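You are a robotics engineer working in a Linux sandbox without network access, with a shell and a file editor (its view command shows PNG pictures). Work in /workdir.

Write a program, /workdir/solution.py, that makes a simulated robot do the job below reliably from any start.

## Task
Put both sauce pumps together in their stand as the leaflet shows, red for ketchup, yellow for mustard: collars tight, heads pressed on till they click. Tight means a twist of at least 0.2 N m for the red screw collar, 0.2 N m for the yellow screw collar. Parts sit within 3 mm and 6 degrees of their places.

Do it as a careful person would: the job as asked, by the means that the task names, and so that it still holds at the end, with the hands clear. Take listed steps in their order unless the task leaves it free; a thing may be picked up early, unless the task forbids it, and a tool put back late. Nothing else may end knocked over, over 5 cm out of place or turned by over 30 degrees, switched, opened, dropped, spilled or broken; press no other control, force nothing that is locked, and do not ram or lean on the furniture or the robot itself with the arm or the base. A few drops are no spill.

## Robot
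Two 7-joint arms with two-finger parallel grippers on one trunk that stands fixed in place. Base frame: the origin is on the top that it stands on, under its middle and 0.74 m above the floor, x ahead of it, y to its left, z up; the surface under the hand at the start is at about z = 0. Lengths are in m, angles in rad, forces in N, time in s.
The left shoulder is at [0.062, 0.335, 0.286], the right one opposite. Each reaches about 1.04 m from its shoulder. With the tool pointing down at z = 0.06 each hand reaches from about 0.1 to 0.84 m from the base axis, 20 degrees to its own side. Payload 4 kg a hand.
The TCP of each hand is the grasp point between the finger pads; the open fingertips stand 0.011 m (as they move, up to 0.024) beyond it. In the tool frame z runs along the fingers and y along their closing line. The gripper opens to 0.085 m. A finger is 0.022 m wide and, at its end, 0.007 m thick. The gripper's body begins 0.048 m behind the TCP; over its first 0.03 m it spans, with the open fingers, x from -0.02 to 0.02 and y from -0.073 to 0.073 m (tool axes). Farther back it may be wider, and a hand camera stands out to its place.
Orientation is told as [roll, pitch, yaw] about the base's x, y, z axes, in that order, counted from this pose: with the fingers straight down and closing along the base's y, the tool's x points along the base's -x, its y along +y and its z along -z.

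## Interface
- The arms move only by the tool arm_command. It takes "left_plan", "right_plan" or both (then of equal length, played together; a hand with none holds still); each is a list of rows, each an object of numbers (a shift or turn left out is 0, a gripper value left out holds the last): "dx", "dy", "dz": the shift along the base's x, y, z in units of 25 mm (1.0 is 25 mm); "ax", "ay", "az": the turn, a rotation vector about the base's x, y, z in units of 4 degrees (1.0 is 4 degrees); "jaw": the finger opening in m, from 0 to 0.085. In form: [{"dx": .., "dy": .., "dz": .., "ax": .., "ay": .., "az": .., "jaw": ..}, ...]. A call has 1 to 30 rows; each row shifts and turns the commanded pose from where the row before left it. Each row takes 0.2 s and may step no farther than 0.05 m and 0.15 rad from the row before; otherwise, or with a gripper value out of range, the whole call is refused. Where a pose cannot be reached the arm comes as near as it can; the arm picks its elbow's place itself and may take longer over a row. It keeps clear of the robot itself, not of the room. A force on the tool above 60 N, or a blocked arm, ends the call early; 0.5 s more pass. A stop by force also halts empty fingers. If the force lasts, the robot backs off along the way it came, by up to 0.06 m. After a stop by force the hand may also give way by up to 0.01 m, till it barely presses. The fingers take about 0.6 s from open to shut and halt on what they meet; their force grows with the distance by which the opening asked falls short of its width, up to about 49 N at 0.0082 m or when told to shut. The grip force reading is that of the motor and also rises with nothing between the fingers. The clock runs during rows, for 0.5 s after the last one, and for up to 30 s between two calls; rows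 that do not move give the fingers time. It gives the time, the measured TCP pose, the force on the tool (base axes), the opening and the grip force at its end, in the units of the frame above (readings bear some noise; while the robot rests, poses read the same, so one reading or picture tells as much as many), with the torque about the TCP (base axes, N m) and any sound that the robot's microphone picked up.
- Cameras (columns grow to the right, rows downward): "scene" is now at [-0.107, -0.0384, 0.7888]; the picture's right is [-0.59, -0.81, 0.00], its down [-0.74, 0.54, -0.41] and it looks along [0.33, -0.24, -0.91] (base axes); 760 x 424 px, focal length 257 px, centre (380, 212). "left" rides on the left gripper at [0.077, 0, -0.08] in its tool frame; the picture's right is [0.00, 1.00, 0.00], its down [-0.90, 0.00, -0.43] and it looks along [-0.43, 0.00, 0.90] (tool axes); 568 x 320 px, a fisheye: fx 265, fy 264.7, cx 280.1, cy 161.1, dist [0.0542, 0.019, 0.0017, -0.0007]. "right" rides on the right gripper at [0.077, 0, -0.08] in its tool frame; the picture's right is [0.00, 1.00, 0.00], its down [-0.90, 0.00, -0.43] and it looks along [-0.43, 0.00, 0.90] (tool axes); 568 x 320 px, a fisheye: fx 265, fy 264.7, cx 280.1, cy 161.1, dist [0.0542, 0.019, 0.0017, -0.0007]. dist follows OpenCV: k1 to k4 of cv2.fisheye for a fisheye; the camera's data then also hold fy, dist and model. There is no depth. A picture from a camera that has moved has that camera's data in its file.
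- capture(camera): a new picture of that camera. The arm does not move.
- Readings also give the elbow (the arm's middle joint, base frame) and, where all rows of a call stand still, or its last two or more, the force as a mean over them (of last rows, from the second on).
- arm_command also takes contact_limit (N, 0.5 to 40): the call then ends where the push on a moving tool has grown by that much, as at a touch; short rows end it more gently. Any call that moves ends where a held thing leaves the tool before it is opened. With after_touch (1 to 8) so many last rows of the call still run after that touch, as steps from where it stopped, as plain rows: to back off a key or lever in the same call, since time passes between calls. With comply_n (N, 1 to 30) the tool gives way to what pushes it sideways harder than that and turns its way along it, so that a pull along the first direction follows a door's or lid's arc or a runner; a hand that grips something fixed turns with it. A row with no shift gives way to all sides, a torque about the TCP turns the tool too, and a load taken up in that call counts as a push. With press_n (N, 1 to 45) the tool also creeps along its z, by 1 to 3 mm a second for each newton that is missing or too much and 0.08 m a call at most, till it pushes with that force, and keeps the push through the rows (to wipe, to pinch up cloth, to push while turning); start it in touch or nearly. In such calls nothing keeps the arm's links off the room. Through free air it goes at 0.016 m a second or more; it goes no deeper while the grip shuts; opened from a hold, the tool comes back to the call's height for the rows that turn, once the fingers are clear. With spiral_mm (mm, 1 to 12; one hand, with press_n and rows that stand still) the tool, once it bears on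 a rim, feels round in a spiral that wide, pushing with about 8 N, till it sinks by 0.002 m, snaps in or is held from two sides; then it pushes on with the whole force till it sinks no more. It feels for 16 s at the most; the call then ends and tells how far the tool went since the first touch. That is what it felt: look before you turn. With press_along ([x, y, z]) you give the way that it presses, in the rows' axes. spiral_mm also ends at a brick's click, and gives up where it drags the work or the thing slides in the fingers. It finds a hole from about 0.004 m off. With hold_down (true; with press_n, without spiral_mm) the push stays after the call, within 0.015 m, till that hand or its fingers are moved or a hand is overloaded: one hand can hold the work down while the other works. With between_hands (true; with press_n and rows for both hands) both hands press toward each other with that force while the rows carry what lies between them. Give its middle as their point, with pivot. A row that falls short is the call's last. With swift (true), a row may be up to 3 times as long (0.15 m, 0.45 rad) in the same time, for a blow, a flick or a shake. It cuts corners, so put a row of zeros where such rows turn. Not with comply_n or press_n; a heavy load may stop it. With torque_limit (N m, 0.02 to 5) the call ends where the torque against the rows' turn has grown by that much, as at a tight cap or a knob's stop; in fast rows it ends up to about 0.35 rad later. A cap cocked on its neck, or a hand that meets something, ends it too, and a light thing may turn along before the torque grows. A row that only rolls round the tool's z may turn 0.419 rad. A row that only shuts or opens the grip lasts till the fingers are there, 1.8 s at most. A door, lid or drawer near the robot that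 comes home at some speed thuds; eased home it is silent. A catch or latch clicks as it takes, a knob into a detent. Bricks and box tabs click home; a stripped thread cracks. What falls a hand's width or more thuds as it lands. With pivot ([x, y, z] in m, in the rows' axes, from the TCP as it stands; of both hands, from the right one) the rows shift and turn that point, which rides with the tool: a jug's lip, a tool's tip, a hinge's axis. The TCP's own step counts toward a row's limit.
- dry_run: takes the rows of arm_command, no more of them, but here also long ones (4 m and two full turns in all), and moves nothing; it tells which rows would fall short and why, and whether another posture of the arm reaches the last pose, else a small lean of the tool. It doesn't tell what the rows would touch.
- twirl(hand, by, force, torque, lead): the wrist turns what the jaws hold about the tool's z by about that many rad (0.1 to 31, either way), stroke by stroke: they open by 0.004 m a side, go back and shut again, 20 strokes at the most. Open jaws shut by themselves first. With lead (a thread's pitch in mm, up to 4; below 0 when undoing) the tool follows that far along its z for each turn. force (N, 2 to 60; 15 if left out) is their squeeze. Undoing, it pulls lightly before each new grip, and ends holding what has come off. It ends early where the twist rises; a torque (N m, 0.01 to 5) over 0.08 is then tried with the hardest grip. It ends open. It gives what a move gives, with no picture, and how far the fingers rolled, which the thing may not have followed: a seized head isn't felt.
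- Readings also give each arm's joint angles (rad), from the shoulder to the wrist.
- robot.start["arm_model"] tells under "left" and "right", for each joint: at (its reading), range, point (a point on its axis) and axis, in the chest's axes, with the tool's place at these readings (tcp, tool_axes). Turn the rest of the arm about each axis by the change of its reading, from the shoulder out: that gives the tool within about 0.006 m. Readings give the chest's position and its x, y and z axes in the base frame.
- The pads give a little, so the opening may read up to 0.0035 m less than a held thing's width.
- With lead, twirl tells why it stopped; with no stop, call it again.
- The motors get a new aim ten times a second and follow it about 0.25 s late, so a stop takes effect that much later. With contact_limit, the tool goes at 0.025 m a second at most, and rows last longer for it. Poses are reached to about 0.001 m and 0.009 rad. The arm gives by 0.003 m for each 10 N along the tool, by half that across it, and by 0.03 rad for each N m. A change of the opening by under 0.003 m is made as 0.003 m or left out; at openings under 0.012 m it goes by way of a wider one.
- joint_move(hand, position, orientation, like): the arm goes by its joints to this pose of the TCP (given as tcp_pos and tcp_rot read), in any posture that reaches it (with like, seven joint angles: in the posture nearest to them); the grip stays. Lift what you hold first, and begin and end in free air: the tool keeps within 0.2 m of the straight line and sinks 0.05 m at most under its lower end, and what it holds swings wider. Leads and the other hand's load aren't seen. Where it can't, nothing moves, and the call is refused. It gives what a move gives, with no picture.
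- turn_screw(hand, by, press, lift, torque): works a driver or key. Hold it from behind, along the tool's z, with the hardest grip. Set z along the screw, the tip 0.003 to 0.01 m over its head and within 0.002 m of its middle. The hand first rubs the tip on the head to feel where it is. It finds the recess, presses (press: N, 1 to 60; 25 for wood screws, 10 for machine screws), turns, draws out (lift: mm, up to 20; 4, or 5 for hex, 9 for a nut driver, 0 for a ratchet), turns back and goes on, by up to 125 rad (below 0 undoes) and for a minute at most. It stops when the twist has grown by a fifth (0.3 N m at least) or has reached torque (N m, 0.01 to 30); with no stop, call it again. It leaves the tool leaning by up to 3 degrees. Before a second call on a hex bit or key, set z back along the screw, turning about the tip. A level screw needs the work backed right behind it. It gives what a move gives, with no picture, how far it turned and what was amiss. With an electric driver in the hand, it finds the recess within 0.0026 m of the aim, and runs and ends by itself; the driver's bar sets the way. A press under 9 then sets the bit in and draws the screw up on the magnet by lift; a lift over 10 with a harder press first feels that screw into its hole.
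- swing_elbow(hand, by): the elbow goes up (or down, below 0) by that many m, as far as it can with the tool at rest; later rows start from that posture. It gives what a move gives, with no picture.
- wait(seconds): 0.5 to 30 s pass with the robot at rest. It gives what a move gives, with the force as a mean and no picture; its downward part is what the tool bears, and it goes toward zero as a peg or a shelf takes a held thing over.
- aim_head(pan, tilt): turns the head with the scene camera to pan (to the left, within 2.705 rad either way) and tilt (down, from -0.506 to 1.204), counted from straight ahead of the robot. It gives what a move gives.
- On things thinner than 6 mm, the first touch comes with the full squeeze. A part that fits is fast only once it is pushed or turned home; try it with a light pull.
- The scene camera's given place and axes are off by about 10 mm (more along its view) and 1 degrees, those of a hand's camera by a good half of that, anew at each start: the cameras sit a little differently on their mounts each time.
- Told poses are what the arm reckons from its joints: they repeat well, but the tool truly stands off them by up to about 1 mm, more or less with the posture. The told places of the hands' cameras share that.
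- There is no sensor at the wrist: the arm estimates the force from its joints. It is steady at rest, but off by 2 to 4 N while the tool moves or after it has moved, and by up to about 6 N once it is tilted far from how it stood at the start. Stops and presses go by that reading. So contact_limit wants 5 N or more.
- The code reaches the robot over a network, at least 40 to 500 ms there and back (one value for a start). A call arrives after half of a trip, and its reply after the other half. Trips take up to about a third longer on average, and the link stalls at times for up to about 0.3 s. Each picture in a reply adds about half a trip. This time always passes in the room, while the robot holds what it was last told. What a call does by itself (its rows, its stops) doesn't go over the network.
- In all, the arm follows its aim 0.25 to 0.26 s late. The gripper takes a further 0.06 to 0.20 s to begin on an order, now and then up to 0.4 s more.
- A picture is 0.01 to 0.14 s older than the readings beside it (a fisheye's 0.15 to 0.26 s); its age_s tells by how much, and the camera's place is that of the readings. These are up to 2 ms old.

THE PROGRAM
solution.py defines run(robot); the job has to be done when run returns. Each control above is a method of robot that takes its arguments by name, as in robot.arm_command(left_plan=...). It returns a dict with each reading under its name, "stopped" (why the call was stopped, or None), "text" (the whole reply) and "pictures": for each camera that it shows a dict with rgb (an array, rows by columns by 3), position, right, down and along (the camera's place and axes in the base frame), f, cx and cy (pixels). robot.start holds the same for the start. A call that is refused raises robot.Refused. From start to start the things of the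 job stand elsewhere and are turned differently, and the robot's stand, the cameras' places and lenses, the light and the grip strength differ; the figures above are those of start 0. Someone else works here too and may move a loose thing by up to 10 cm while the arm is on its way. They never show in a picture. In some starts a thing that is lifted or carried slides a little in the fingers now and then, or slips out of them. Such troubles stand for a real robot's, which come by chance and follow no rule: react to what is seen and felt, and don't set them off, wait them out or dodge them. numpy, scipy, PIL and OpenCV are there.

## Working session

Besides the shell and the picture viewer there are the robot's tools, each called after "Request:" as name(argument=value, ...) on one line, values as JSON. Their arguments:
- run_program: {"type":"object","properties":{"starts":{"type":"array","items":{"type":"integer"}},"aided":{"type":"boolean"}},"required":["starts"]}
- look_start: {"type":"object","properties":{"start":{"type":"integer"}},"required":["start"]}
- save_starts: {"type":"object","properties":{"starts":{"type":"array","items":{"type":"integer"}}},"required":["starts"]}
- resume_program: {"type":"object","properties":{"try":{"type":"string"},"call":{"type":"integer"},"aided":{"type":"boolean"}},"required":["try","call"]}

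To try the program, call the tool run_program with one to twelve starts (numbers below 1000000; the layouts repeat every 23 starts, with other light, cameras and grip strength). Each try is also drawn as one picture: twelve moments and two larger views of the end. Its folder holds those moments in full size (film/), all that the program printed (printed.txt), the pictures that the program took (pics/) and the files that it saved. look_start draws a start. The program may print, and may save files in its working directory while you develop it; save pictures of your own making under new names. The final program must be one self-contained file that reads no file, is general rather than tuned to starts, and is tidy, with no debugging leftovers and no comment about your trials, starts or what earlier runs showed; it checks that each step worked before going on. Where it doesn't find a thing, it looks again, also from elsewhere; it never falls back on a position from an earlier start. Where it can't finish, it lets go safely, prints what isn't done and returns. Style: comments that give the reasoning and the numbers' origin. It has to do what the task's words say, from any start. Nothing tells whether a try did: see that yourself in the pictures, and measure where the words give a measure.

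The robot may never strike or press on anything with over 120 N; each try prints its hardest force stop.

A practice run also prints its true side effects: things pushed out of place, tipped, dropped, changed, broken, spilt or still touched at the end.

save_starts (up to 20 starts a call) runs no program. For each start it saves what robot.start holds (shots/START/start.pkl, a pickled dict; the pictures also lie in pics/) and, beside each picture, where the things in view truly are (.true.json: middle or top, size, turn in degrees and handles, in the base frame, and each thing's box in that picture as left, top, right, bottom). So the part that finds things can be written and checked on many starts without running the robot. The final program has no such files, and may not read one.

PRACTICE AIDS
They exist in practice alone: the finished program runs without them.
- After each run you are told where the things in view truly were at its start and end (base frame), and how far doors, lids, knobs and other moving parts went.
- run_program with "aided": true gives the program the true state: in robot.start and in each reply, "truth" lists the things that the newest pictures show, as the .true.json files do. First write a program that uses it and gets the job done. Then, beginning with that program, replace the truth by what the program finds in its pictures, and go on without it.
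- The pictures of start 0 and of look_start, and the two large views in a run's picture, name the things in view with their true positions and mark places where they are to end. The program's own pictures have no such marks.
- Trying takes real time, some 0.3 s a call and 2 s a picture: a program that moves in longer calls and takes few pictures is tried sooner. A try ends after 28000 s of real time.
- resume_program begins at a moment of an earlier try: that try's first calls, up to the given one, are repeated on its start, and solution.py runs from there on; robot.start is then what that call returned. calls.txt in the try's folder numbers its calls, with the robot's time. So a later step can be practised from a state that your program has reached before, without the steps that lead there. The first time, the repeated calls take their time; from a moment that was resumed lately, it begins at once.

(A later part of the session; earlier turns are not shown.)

```bash
cd /workdir && ls -la . src dev
```

```text
.:
total 80
drwxr-xr-x  9 agent agent  4096 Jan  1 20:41 .
drwxr-xr-x 22 root  root   4096 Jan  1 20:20 ..
drwxr-xr-x  2 agent agent  4096 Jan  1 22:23 dev
drwxr-xr-x  2 agent agent  4096 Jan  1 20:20 pics
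drwxr-xr-x 35 agent agent  4096 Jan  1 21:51 runs
drwxr-xr-x 25 agent agent  4096 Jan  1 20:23 shots
-rw-r--r--  1 agent agent 36147 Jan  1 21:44 solution.py
drwxr-xr-x  2 agent agent  4096 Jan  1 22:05 src
drwxr-xr-x  3 agent agent  4096 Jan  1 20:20 start0
drwxr-xr-x  2 agent agent  4096 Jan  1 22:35 tmp

dev:
total 64
drwxr-xr-x 2 agent agent 4096 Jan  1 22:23 .
drwxr-xr-x 9 agent agent 4096 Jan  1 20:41 ..
-rw-r--r-- 1 agent agent 2519 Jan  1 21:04 base0.py
-rw-r--r-- 1 agent agent 3674 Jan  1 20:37 cal0.py
-rw-r--r-- 1 agent agent 4216 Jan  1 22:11 dims.py
-rw-r--r-- 1 agent agent 4293 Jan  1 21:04 kin0.py
-rw-r--r-- 1 agent agent 5110 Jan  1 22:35 lib.py
-rw-r--r-- 1 agent agent  683 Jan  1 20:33 mont.py
-rwxr-xr-x 1 agent agent  299 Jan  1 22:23 par.sh
-rw-r--r-- 1 agent agent 1117 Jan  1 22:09 rec.py
-rw-r--r-- 1 agent agent  339 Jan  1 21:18 res0.py
-rw-r--r-- 1 agent agent 1645 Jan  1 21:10 st3.py
-rw-r--r-- 1 agent agent  820 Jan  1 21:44 survey0.py

src:
total 80
drwxr-xr-x 2 agent agent  4096 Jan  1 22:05 .
drwxr-xr-x 9 agent agent  4096 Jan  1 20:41 ..
-rw-r--r-- 1 agent agent  2682 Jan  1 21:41 00_head.py
-rw-r--r-- 1 agent agent  6752 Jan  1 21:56 10_solids.py
-rw-r--r-- 1 agent agent  4926 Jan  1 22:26 20_view.py
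-rw-r--r-- 1 agent agent  3096 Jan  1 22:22 30_things.py
-rw-r--r-- 1 agent agent  2954 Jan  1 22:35 35_parts.py
-rw-r--r-- 1 agent agent  7850 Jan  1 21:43 40_arm.py
-rw-r--r-- 1 agent agent  8294 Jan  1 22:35 50_fit.py
-rw-r--r-- 1 agent agent 11978 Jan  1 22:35 55_find.py
-rw-r--r-- 1 agent agent 10901 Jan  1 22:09 60_hand.py
```

```bash
cd /workdir && cat src/00_head.py src/10_solids.py src/20_view.py
```

```text
"""Assemble two sauce pumps in their stand."""
import functools
import itertools

import cv2
import numpy as np
from scipy import ndimage
from scipy.optimize import least_squares
from scipy.spatial import cKDTree
from scipy.spatial.transform import Rotation

MM = 1e-3
DEG = np.pi / 180
EX, EY, EZ = np.eye(3)
TOOL_DOWN = np.diag([-1.0, 1.0, -1.0])  # the tool's axes at roll = pitch = yaw = 0
HANDS = ("left", "right")


# ---------------------------------------------------------------- small maths

def unit(v):
    v = np.asarray(v, float)
    return v / (np.linalg.norm(v, axis=-1, keepdims=True) + 1e-12)


def turn(vector):
    return Rotation.from_rotvec(vector).as_matrix()


def turn_vector(matrix):
    return Rotation.from_matrix(matrix).as_rotvec()


def turn_onto(a, b):
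    """The smallest rotation that takes direction a to direction b."""
    axis = np.cross(a, b)
    if np.linalg.norm(axis) < 1e-9:
        axis = np.cross(a, [0.6, 0.8, 0.0] if abs(a[2]) > 0.5 else EZ)
    return turn(unit(axis) * np.arccos(np.clip(unit(a) @ unit(b), -1, 1)))


def orthonormal(matrix):
    u, _, vt = np.linalg.svd(matrix)
    return u @ vt


class Pose:
    """A rigid placement: origin p and axes (the columns of R)."""

    def __init__(self, p=(0, 0, 0), R=None):
        self.p = np.array(p, float)
        self.R = np.eye(3) if R is None else np.array(R, float)

    @staticmethod
    def flat(x, y, z=0.0, yaw=0.0):
        return Pose((x, y, z), turn(EZ * yaw))

    def __call__(self, points):
        return np.asarray(points, float) @ self.R.T + self.p

    def __matmul__(self, other):
        return Pose(self(other.p), self.R @ other.R)

    def local(self, points):
        return (np.asarray(points, float) - self.p) @ self.R

    def inverse(self):
        return Pose(-self.p @ self.R, self.R.T)

    def shifted(self, by):
        return Pose(self.p + by, self.R)

    def turned(self, vector, about=None):
        about = self.p if about is None else about
        R = turn(vector)
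        return Pose(about + R @ (self.p - about), R @ self.R)

    def towards(self, other, share):
        R = turn(share * turn_vector(other.R @ self.R.T)) @ self.R
        return Pose(self.p + share * (other.p - self.p), R)

    def apart(self, other):
        """Distance and angle to another pose."""
        return np.linalg.norm(other.p - self.p), np.linalg.norm(turn_vector(other.R @ self.R.T))

    @property
    def axis(self):
        return self.R[:, 2]

    @property
    def tilt(self):
        return np.arccos(np.clip(self.R[2, 2], -1, 1))

    @property
    def yaw(self):
        return np.arctan2(self.R[1, 0] - self.R[0, 1], self.R[0, 0] + self.R[1, 1])


# ---------------------------------------------------------------- solids

class Solid:
    """A prism along its z with half widths a, b and corner radius r; a = b = r is a cylinder.

    `hole` is a solid cut out of it. `rims` names the outlines that show as edges in a
    picture: t(op), b(ottom), s(ides), or o for the outline of a sphere.
    """

    def __init__(self, a, b, r, z0, z1, at=None, hole=None, rims="tbs"):
        self.a, self.b, self.r, self.z0, self.z1 = a, b, r, z0, z1
        self.at, self.hole, self.rims = at or Pose(), hole, rims
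        self.round = r >= max(a, b)

    def _distance(self, q):
        dx, dy = np.abs(q[..., 0]) - self.a + self.r, np.abs(q[..., 1]) - self.b + self.r
        side = np.hypot(dx.clip(0), dy.clip(0)) + np.maximum(dx, dy).clip(None, 0) - self.r
        dz = np.maximum(self.z0 - q[..., 2], q[..., 2] - self.z1)
        return np.hypot(side.clip(0), dz.clip(0)) + np.maximum(side, dz).clip(None, 0)

    def distance(self, points):
        """Signed distance to the material; an open hole is taken to run on beyond its mouth."""
        q = self.at.local(points)
        d = self._distance(q)
        if self.hole:
            h = self.hole
            bore = Solid(h.a, h.b, h.r, h.z0 - (h.z0 <= self.z0), h.z1 + (h.z1 >= self.z1))
            inside = -bore._distance(q)
            d = np.where((d > 0) & (inside > 0), np.hypot(d, inside), np.maximum(d, inside))
        return d

    def _span(self, q, d):
        """Where the rays q + t d enter and leave the prism."""
        d = np.where(np.abs(d) < 1e-9, 1e-9, d)
        t0 = (np.array([-self.a, -self.b, self.z0]) - q) / d
        t1 = (np.array([self.a, self.b, self.z1]) - q) / d
        enter, leave = np.minimum(t0, t1).max(-1), np.maximum(t0, t1).min(-1)
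        if self.round:
            dd = d[..., 0] ** 2 + d[..., 1] ** 2
            mid = -(q[..., 0] * d[..., 0] + q[..., 1] * d[..., 1]) / dd
            half = np.sqrt((mid ** 2 - (q[..., 0] ** 2 + q[..., 1] ** 2 - self.a ** 2) / dd).clip(0))
            enter, leave = np.maximum(enter, mid - half), np.minimum(leave, mid + half)
        return enter, leave

    def crossed(self, points, eye):
        """The length of material on the way from each point to the eye."""
        q = self.at.local(points)
        d = self.at.local(eye) - q
        far = np.linalg.norm(d, axis=-1)
        d = d / far[..., None]
        enter, leave = self._span(q, d)
        enter, leave = enter.clip(0), np.minimum(leave, far)
        length = (leave - enter).clip(0) * (self.rims != "o")
        if self.hole:
            h0, h1 = self.hole._span(q, d)
            length = length - (np.minimum(leave, h1) - np.maximum(enter, h0)).clip(0)
        return length

    @functools.lru_cache(maxsize=None)
    def outline(self, step):
        """Points round the cross-section, about `step` apart, and their outward normals, both at z = 0."""
        points, normals = [], []
        a, b = self.a - self.r, self.b - self.r
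        for k, (sx, sy) in enumerate(((1, 1), (-1, 1), (-1, -1), (1, -1))):
            n = max(int(1.57 * self.r / step + 0.5), 3 * self.round)
            angle = (k + (np.arange(n) + 0.5) / max(n, 1)) * np.pi / 2
            arc = np.outer(np.cos(angle), EX) + np.outer(np.sin(angle), EY)
            points.append([sx * a, sy * b, 0] + self.r * arc)
            normals.append(arc)
            n = int(2 * (b if k % 2 else a) / step + 0.37)
            normal, half = (sx * EX, b * EY) if k % 2 else (sy * EY, a * EX)
            points.append(normal * [self.a, self.b, 0] + np.outer((2 * np.arange(n) + 1) / max(n, 1) - 1, half))
            normals.append(np.tile(normal, (n, 1)))
        return np.vstack(points), np.vstack(normals)

    def skin(self, step):
        """Points spread over the outer wall."""
        heights = np.linspace(self.z0, self.z1, int((self.z1 - self.z0) / step) + 2)
        return self.at(np.vstack([self.outline(step)[0] + z * EZ for z in heights]))

    def edges(self, eye, step, is_hole=False):
        """What shows as an edge from the eye: points, tangents, outward normals and whether an end face lies inside."""
        eye = self.at.local(eye)
        ring, normal = self.outline(step)
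        around, normal = np.cross(EZ, normal), -normal if is_hole else normal
        found = [(np.zeros((0, 3)), EZ, EZ, False)]
        if "o" in self.rims:
            middle = EZ * (self.z0 + self.z1) / 2
            face = turn_onto(EZ, unit(eye - middle)).T
            found.append((middle + ring @ face, around @ face, normal @ face, False))
        if "t" in self.rims:
            found.append((ring + self.z1 * EZ, around, normal, eye[2] > self.z1))
        if "b" in self.rims:
            found.append((ring + self.z0 * EZ, around, normal, False))
        if "s" in self.rims:
            n = int((self.z1 - self.z0) / step + 0.37)
            line = np.outer(self.z0 + (self.z1 - self.z0) * (np.arange(n) + 0.5) / max(n, 1), EZ)
            found += [(foot + line, EZ, outward, False) for foot, outward in self._side_lines(eye * [1, 1, 0])]
        found = [(p, np.broadcast_to(t, p.shape), np.broadcast_to(n, p.shape), np.full(len(p), lit))
                 for p, t, n, lit in found]
        if self.hole:
            found.append(self.hole.edges(eye, step, True))
        points, tangents, normals, lit = map(np.concatenate, zip(*found))
        return self.at(points), tangents @ self.at.R.T, normals @ self.at.R.T, lit

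    def _side_lines(self, eye):
        """The upright edges: sharp corners, or where the line of sight grazes a rounded one."""
        for sign in np.array([[1, 1, 0], [-1, 1, 0], [-1, -1, 0], [1, -1, 0]]):
            centre = sign * [self.a - self.r, self.b - self.r, 0]
            away = eye - centre
            if self.r == 0:
                yield centre, unit(sign)
            elif np.linalg.norm(away) > self.r:
                for side in (-1, 1):
                    angle = np.arctan2(away[1], away[0]) + side * np.arccos(self.r / np.linalg.norm(away))
                    normal = np.array([np.cos(angle), np.sin(angle), 0])
                    if (normal * sign)[:2].min() > 0:
                        yield centre + self.r * normal, normal


def box(w, d, z0, z1, r=0.0, x=0.0, y=0.0, **more):
    """A box of width w and depth d, all in mm."""
    return Solid(w / 2 * MM, d / 2 * MM, r * MM, z0 * MM, z1 * MM, Pose((x * MM, y * MM, 0)), **more)


def cylinder(diameter, z0, z1, **more):
    return box(diameter, diameter, z0, z1, diameter / 2, **more)


def rod(diameter, start, end):
    way = np.subtract(end, start)
    solid = cylinder(diameter, 0, np.linalg.norm(way), rims="s")
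    solid.at = Pose(np.multiply(start, MM), turn_onto(EZ, unit(way)))
    return solid


# ---------------------------------------------------------------- pictures

class Camera:
    """What is learnt about a camera: how it truly sits, relative to its told pose, and its colour cast."""

    def __init__(self, name):
        self.name, self.mount, self.gains = name, Pose(), np.ones(3, np.float32)


class View:
    """A picture with its camera, and the robot's bulk at that moment as spheres (rows of x, y, z, radius)."""

    def __init__(self, picture, camera, bulk):
        self.camera, self.rgb, self.bulk = camera, np.asarray(picture["rgb"], np.uint8), bulk
        axes = np.array([picture["right"], picture["down"], picture["along"]]).T
        self.told = Pose(picture["position"], orthonormal(axes))
        self.focal = np.array([picture["f"], picture.get("fy", picture["f"])])
        self.centre = np.array([picture["cx"], picture["cy"]])
        self.fisheye = picture["dist"] if picture.get("model") == "fisheye" else None
        self.size = np.array(self.rgb.shape[1::-1])
        self.develop()

    def develop(self):
        """Apply what is known of the camera, and mask what the robot hides."""
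        self.pose = self.told @ self.camera.mount
        self.smooth = cv2.GaussianBlur(self.rgb * self.camera.gains, (0, 0), 0.6)
        self.grey, self.masks = self.smooth.mean(2), {}
        self.free = np.ones(self.rgb.shape[:2], np.float32)
        q = self.pose.local(self.bulk[:, :3])
        far = np.linalg.norm(q, axis=1)
        ahead = (q[:, 2] > 0.2 * far) & (far > 1.3 * self.bulk[:, 3])
        radii = 1.1 * self.focal[0] * np.arcsin(self.bulk[ahead, 3] / far[ahead]) + 2  # a fisheye widens them
        for pixel, radius in zip(self.project(self.bulk[ahead, :3]).round().astype(int).tolist(), radii):
            cv2.circle(self.free, pixel, int(radius), 0, -1)

    def _stretch(self, angle):
        k, a2 = self.fisheye, angle * angle
        return 1 + a2 * (k[0] + a2 * (k[1] + a2 * (k[2] + a2 * k[3])))

    def project(self, points):
        q = self.pose.local(points)
        if self.fisheye is None:
            return q[..., :2] / q[..., 2:].clip(1e-3) * self.focal + self.centre
        off = np.hypot(q[..., 0], q[..., 1]) + 1e-12
        angle = np.arctan2(off, q[..., 2]).clip(0, 1.6)
        return q[..., :2] * (angle * self._stretch(angle) / off)[..., None] * self.focal + self.centre

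    def rays(self, pixels):
        m = (np.asarray(pixels, float) - self.centre) / self.focal
        off = np.linalg.norm(m, axis=-1) + 1e-12
        angle = np.arctan(off)
        if self.fisheye is not None:
            for _ in range(12):
                angle = off / self._stretch(angle)
        return np.concatenate([m * (np.sin(angle) / off)[..., None], np.cos(angle)[..., None]], -1) @ self.pose.R.T

    def on_level(self, pixels, z):
        """Where the rays of these pixels meet the level z."""
        d = self.rays(pixels)
        return self.pose.p + d * ((z - self.pose.p[2]) / d[..., 2].clip(None, -1e-3))[..., None]

    def glitter(self):
        """A coil of wire has no outline, but its light and dark alternate: steps and single lines drop out of this."""
        wide, narrow = (cv2.getStructuringElement(cv2.MORPH_ELLIPSE, (size, size)) for size in (7, 5))
        swing = cv2.morphologyEx(self.grey, cv2.MORPH_CLOSE, wide) - cv2.morphologyEx(self.grey, cv2.MORPH_OPEN, wide)
        swing = cv2.morphologyEx(swing, cv2.MORPH_OPEN, narrow)
        return np.dstack([cv2.GaussianBlur(100 * np.tanh(swing / 25), (0, 0), 0.8)] * 3)

    def coloured(self, colour):
        if colour not in self.masks:
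            mask = self.glitter[..., 0] / 100 if colour == "wire" else has_colour(self.smooth, colour)
            self.masks[colour] = mask.astype(np.float32)
        return self.masks[colour]

    def faces(self, thing):
        """Whether a thing may be in the picture."""
        q = self.pose.local(thing.middle)
        border = 1.3 * self.focal[0] * thing.kind.radius / np.linalg.norm(q)
        return q[2] > 0 and (np.abs(self.project(thing.middle) - self.size / 2) < self.size / 2 + border).all()

    def pixel_size(self, point):
        return np.linalg.norm(point - self.pose.p) / self.focal[0]

    def shows(self, pixels, border=3):
        inside = ((pixels >= border) & (pixels <= self.size - 1 - border)).all(-1)
        return inside & (sample(self.free, pixels) > 0.99)


def sample(image, pixels):
    """Bilinear look-up of an array of pixel positions."""
    flat = np.asarray(pixels, np.float32).reshape(-1, 2)
    n, width = len(flat), 1024  # cv2.remap takes maps with sides under 32768
    flat = np.concatenate([flat, np.zeros((-n % width or width, 2), np.float32)]).reshape(-1, width, 2)
    values = cv2.remap(image, flat, None, cv2.INTER_LINEAR, borderMode=cv2.BORDER_REPLICATE)
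    return values.reshape(-1, *image.shape[2:])[:n].reshape(*np.shape(pixels)[:-1], *image.shape[2:])
```

```bash
cd /workdir && cat src/30_things.py src/35_parts.py src/40_arm.py
```

```text
# ---------------------------------------------------------------- the things of the job

class Kind:
    """A shape. `symmetry` is how often it repeats in a turn about its z (0: it is round).

    `lying` lists the turns (rotation vectors in degrees) to its other stable poses; `marks` are coloured patches.
    """

    def __init__(self, name, solids, symmetry=1, lying=(), marks=()):
        self.name, self.solids, self.symmetry, self.marks = name, solids, symmetry, marks
        self.skin = np.vstack([solid.skin(max(0.006, (solid.a + solid.b) / 8)) for solid in solids])
        self.core = np.array([solid.at((solid.z0 + solid.z1) / 2 * EZ) for solid in solids])
        self.middle = (self.skin.min(0) + self.skin.max(0)) / 2
        self.radius = np.linalg.norm(self.skin - self.middle, axis=1).max() + 0.005
        self.height = self.skin[:, 2].max()
        self.rests = [Pose(-(R @ self.middle) * [1, 1, 0] - (self.skin @ R[2]).min() * EZ, R)
                      for R in turn(np.array([(0, 0, 0), *lying]) * DEG)]


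class Thing:
    def __init__(self, kind, pose=None, colour=None):
        self.kind, self.pose, self.colour = kind, pose or Pose(), colour

    def __str__(self):
        return f"{self.colour} {self.kind.name}" if self.colour in SAUCES else self.kind.name

    def at(self, pose):
        return Thing(self.kind, pose, self.colour)

    @property
    def middle(self):
        return self.pose(self.kind.middle)

    @property
    def marks(self):
        return [mark.at(self.pose @ mark.pose) for mark in self.kind.marks]

    @property
    def skin(self):
        return self.pose(self.kind.skin)

    def distance(self, points):
        q = self.pose.local(points)
        return np.min([solid.distance(q) for solid in self.kind.solids], 0)

    def crossed(self, points, eye):
        q, eye = self.pose.local(points), self.pose.local(eye)
        return sum(solid.crossed(q, eye) for solid in self.kind.solids)


def clearance(balls, things, floor=0.0, enough=0.06):
    """For each set of spheres (..., sphere, 4) the room to the counter and to the things, up to `enough`."""
    centres, radii = balls[..., :3], balls[..., 3]
    room = np.minimum(centres[..., 2] - radii - floor, enough)
    low, high = centres.reshape(-1, 3).min(0), centres.reshape(-1, 3).max(0)
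    for thing in things:
        middle, reach = thing.middle, thing.kind.radius + enough
        if np.linalg.norm(middle - middle.clip(low, high)) < reach + radii.max():
            near = ((centres - middle) ** 2).sum(-1) < (reach + radii) ** 2
            room[near] = np.minimum(room[near], thing.distance(centres[near]) - radii[near])
    return room.min(-1)


def carried(balls, p, R):
    """Spheres given in a moving frame, for each of its positions p and axes R."""
    centres = balls[:, :3] @ R.transpose(0, 2, 1) + p[:, None]
    return np.dstack([centres, np.tile(balls[:, 3], (len(p), 1))])


SAUCES = ("red", "yellow")

# The mast of the head camera stands at the origin and leans back.
MAST = Thing(Kind("mast", [cylinder(125, 0, 120), box(260, 80, 0, 900, x=-80)]))


def patch(colour, x, width, low, high, frame):
    """A coloured rectangle on the -y face of this frame; in mm."""
    return Thing(Kind("patch", [box(width, high - low, 0, 0.1, x=x, y=(low + high) / 2, rims="t")]),
                 frame @ Pose(R=turn(90 * DEG * EX)), colour)


# The shapes, in mm, as measured in close pictures. A part's frame has its foot at the origin and z up.
# The stand's x runs along the row of bays; its labels face -y, the red one on the bay at -x.
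BAY_X = {"red": -52, "yellow": 52}
STAND = Kind("stand", [box(228, 138, 0, 6, rims="t"),
                       *(box(66, 118, 6, 60.3, x=x, hole=box(60.4, 112.4, 6, 60.3, rims="t")) for x in BAY_X.values()),
                       *(cylinder(10, 8.4, 8.6, x=x, y=y, rims="b") for x in (-103, 103) for y in (-58, 58))],
             marks=[patch(colour, x, 60, 13, 51, Pose((0, -0.0595, 0))) for colour, x in BAY_X.items()])
JAR = Kind("jar", [box(58, 110, 0, 100, 6, hole=box(53, 105, 2, 100, 4, rims="t"))], 2)
LID = Kind("lid", [box(52, 104, 0, 6, 4, rims=""), box(58, 110, 6, 10, 5, hole=cylinder(28, 6, 10, rims=""), rims="t"),
                   cylinder(34, 10, 25, hole=cylinder(28, 10, 25, rims="t"), rims="ts")], 2)
BARREL = Kind("barrel", [cylinder(10, 0, 46, rims="s"), cylinder(18, 44, 51, rims=""),
                         cylinder(26, 51, 110, hole=cylinder(20, 66, 110, rims=""), rims="s"),
                         cylinder(34, 110, 113, hole=cylinder(20, 110, 113, rims="t"), rims="t")], 0, [(86, 0, 0)])
BALL = Kind("ball", [cylinder(12, 0, 12, rims="o")], 0)
SPRING = Kind("spring", [cylinder(18, 0, 40)], 0, [(90, 0, 0)])
PLUNGER = Kind("plunger", [cylinder(19, 1, 11), cylinder(10, 0, 66, rims="ts")], 0, [(94, 0, 0)])
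COLLAR = Kind("collar", [cylinder(45, 0, 18), cylinder(19, 18, 24, hole=cylinder(11.4, 18, 24, rims="t"), rims="t")], 0)
HEAD = Kind("head", [cylinder(26, 0, 25, rims="bs"), cylinder(35, 25, 30, rims="t"),
                     rod(7, (0, -13, 19), (0, -69, 19)), rod(7, (0, -69, 19), (0, -76, 6))])
# The two drying boards are mirror images: a socket for the barrel, one for the plunger, a peg, and the ball's tee.
BOARDS = [Kind("board", [box(160, 110, 0, 10, rims="t"),
                         box(28, 28, 10, 40, x=50 * side, y=25, hole=cylinder(10.4, 10, 40, rims="t")),
                         box(32, 32, 10, 22, x=-5 * side, y=25, hole=cylinder(20, 10, 22, rims="t")),
                         cylinder(11, 10, 25, x=-55 * side, y=25),
                         cylinder(10, 10, 22, x=50 * side, y=-30, rims="")]) for side in (1, -1)]
SHEET = box(420, 4, 0, 303)
SHEET.at = Pose((0, -0.0945, 0.002), turn(-30 * DEG * EX))
LEAFLET = Kind("leaflet", [SHEET, box(420, 193, 0, 4, rims=""), box(340, 100, 4, 140, y=40, rims="")],
               marks=[patch(colour, x, 29, 18, 71, SHEET.at @ Pose((0, -0.0025, 0)))
                      for colour, x in (("red", 101), ("yellow", 149.5))])  # the two lids in its view from above


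# ---------------------------------------------------------------- the arm's kinematics and bulk

OPEN = 0.085
CAMERA = Pose((0.077, 0, -0.08), orthonormal(np.transpose([[0, 1, 0], [-0.9, 0, -0.43], [-0.43, 0, 0.9]])))
UPPER_ARM_AND_FOREARM = 0.735  # shoulder to wrist, from the arm model
WRIST_TO_TCP = 0.31
LIMIT_MARGIN = 0.15  # nearer a joint limit the robot swings its elbow to escape it


def fingertip(gap):
    """How far the tips stand beyond the TCP. The fingers ride on 57.5 mm links: 11 mm open, 24 mm shut."""
    return 0.0112 + np.sqrt(0.0575 ** 2 - (gap / 2 - 0.0057) ** 2) - 0.044


@functools.lru_cache(maxsize=None)
def gripper_balls(gap_mm):
    """The gripper with its cameras as spheres: rows of x, y, z, radius in the tool frame."""
    y, tip = gap_mm / 2, fingertip(gap_mm * MM) / MM
    knuckle, driver = (y + 25, tip - 52), (52 + 0.12 * gap_mm, -70 - 0.2 * gap_mm)
    links = [((-7, 0, 7), (y + 4, tip - 4), (y + 4, tip - 35), 4),  # pad
             ((-4, 4), (y + 9, tip - 11), (y + 10, tip - 35), 5),  # its backing
             ((-6, 6), (y + 10, tip - 45), knuckle, 9),
             ((-5, 5), knuckle, driver, 10),
             ((-12, 12), (y + 11, tip - 52), (15, -82), 8)]
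    balls = [(x, side * along[0], along[1], radius)
             for xs, a, b, radius in links for x in xs for side in (-1, 1)
             for along in np.linspace(a, b, int(np.hypot(*np.subtract(a, b)) / radius / 1.3) + 2)]
    balls += [(0, side * 18, -73, 26) for side in (-1, 1)]  # palm
    balls += [(0, 0, z, 41) for z in (-105, -130, -160, -190)]
    balls += [(85, 0, -97, 30), (55, 0, -115, 25)]  # the hand camera and its bracket
    balls += [(55, y, -165, 26) for y in (-28, 0, 28)]  # the wrist's own camera housing
    return np.array(balls) * MM


def gripper(gap):
    return gripper_balls(round(min(gap, OPEN) / MM))


class Arm:
    """Kinematics from the model that the robot tells at the start. All calls take batches of postures."""

    def __init__(self, start, name):
        model = start["arm_model"][name]
        chest = Pose(start["chest position"], orthonormal(np.transpose(start["chest axes"])))
        self.zero = np.array(model["at"])
        self.low, self.high = np.transpose(model["range"]) + [[LIMIT_MARGIN], [-LIMIT_MARGIN]]
        self.points, self.axes = chest(model["point"]), unit(model["axis"]) @ chest.R.T
        self.tool = chest @ Pose(model["tcp"], orthonormal(np.transpose(model["tool_axes"])))
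        self.shoulder = np.append(self.points[0, :2], self.points[1, 2])
        # Random postures, looked up by where they put the wrist and the tool, seed the solver.
        library = np.random.default_rng(0).uniform(self.low, self.high, (120000, 7))
        p, R, joints, _ = self.forward(library)
        usable = (joints[:, 3, 2] > joints[:, [1, 5], 2].mean(1)) & (R[:, 2, 2] < 0.4) & (p[:, 2] < 0.6)
        self.library = library[usable]
        self.index = cKDTree(self._key(p[usable], R[usable]))

    @staticmethod
    def _key(p, R):
        return np.hstack([p - WRIST_TO_TCP * R[:, :, 2], 0.25 * R[:, :, 2], 0.08 * R[:, :, 0]])

    def forward(self, q):
        """The TCP's position and axes, and a point on each joint with the joint's axis."""
        q = np.atleast_2d(q) - self.zero
        R, shift = np.tile(np.eye(3), (len(q), 1, 1)), np.zeros((len(q), 3))
        points, axes = np.empty((2, len(q), 7, 3))
        for i, (point, axis) in enumerate(zip(self.points, self.axes)):
            points[:, i], axes[:, i] = R @ point + shift, R @ axis
            cross, angle = np.cross(np.eye(3), axis), q[:, i, None, None]
            R = R @ (np.eye(3) + np.sin(angle) * cross + (1 - np.cos(angle)) * (cross @ cross))
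            shift = points[:, i] - R @ point
        return R @ self.tool.p + shift, R @ self.tool.R, points, axes

    def pose(self, q):
        p, R, _, _ = self.forward(q)
        return Pose(p[0], R[0])

    def link_balls(self, q):
        """Spheres along the links from the shoulder to the gripper, as (postures, spheres, 4)."""
        _, _, joints, _ = self.forward(q)
        centres = [joints[:, a] + share * (joints[:, b] - joints[:, a])
                   for a, b, n in ((1, 3, 9), (3, 5, 7), (5, 6, 4)) for share in np.arange(n) / n]
        radii = np.repeat([0.065, 0.055, 0.05], [10, 7, 3])  # the joints' housings bulge sideways
        return np.dstack([np.stack(centres, 1), np.tile(radii, (len(joints), 1))])

    def solve(self, p, R, q, rounds, near=None):
        """Damped least squares. With `near`, the spare freedom lifts the elbow and stays near that posture."""
        for k in range(rounds + 1):
            p1, R1, points, axes = self.forward(q)
            error = np.hstack([p - p1, 0.3 * turn_vector(R @ R1.transpose(0, 2, 1))])
            if k == rounds:
                return q, np.linalg.norm(error, axis=1)
            jacobian = np.dstack([np.cross(axes, p1[:, None] - points), 0.3 * axes])
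            inverse = jacobian @ np.linalg.inv(jacobian.transpose(0, 2, 1) @ jacobian + 1e-4 * np.eye(6))
            step = (inverse @ error[..., None])[..., 0]
            if near is not None and k < rounds - 5:
                wish = 0.1 * (near - q).clip(-1, 1)
                wish[:, :3] += 4 * np.cross(axes[:, :3], points[:, 3:4] - points[:, :3])[..., 2]
                wish += 2 * ((self.low + 0.25 - q).clip(0) - (q - self.high + 0.25).clip(0))
                step += wish - (inverse @ (jacobian.transpose(0, 2, 1) @ wish[..., None]))[..., 0]
            step *= np.minimum(1, 0.4 / np.abs(step).max(1).clip(1e-9))[:, None]
            q = (q + step).clip(self.low, self.high)

    def spans(self, pose):
        """A quick test that rules out poses beyond the arm's length."""
        return np.linalg.norm(pose.p - WRIST_TO_TCP * pose.axis - self.shoulder) < UPPER_ARM_AND_FOREARM - 0.003

    def postures(self, poses, near, seeds=10):
        """For each pose its postures as (cost, joint angles), the best first."""
        if not poses:
            return []
        p, R = np.array([pose.p for pose in poses]), np.array([pose.R for pose in poses])
        q = self.library[self.index.query(self._key(p, R), seeds)[1]]
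        q[:, 0] = near
        q, error = self.solve(p.repeat(seeds, 0), R.repeat(seeds, 0), q.reshape(-1, 7), 24, near)
        _, _, joints, _ = self.forward(q)
        # The cost is about the seconds of travel, with more for a low elbow and for cramped joints.
        reach = unit(joints[:, 5] - self.shoulder)
        elbow = joints[:, 3] - self.shoulder
        sideways = 1 - unit(elbow - reach * (elbow * reach).sum(1)[:, None])[:, 2]
        cramped = (0.2 - np.minimum(q - self.low, self.high - q)).clip(0).sum(1)
        cost = 2 * np.abs(q - near).max(1) + 0.5 * np.abs(q - near).sum(1) + 6 * sideways + 20 * cramped
        cost[error > 3e-4] = np.inf
        found = []
        for costs, angles in zip(cost.reshape(-1, seeds), q.reshape(-1, seeds, 7)):
            found.append([])
            for i in np.argsort(costs)[:np.isfinite(costs).sum()]:
                if all(np.abs(angles[i] - other).max() > 0.3 for _, other in found[-1]):
                    found[-1].append((costs[i], angles[i]))
        return found

    def follow(self, q, poses):
        """The postures that straight rows through these poses lead to; None where they would fall short."""
        path = [q]
        for pose in poses:
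            start = self.pose(path[-1])
            n = int(np.dot(start.apart(pose), (1 / 0.02, 1 / 0.1))) + 1
            for between in (start.towards(pose, (k + 1) / n) for k in range(n)):
                q, error = self.solve(between.p[None], between.R[None], path[-1][None], 3)
                if error[0] > 1e-3 or np.abs(q[0] - path[-1]).max() > 0.35:
                    return None
                path.append(q[0])
```

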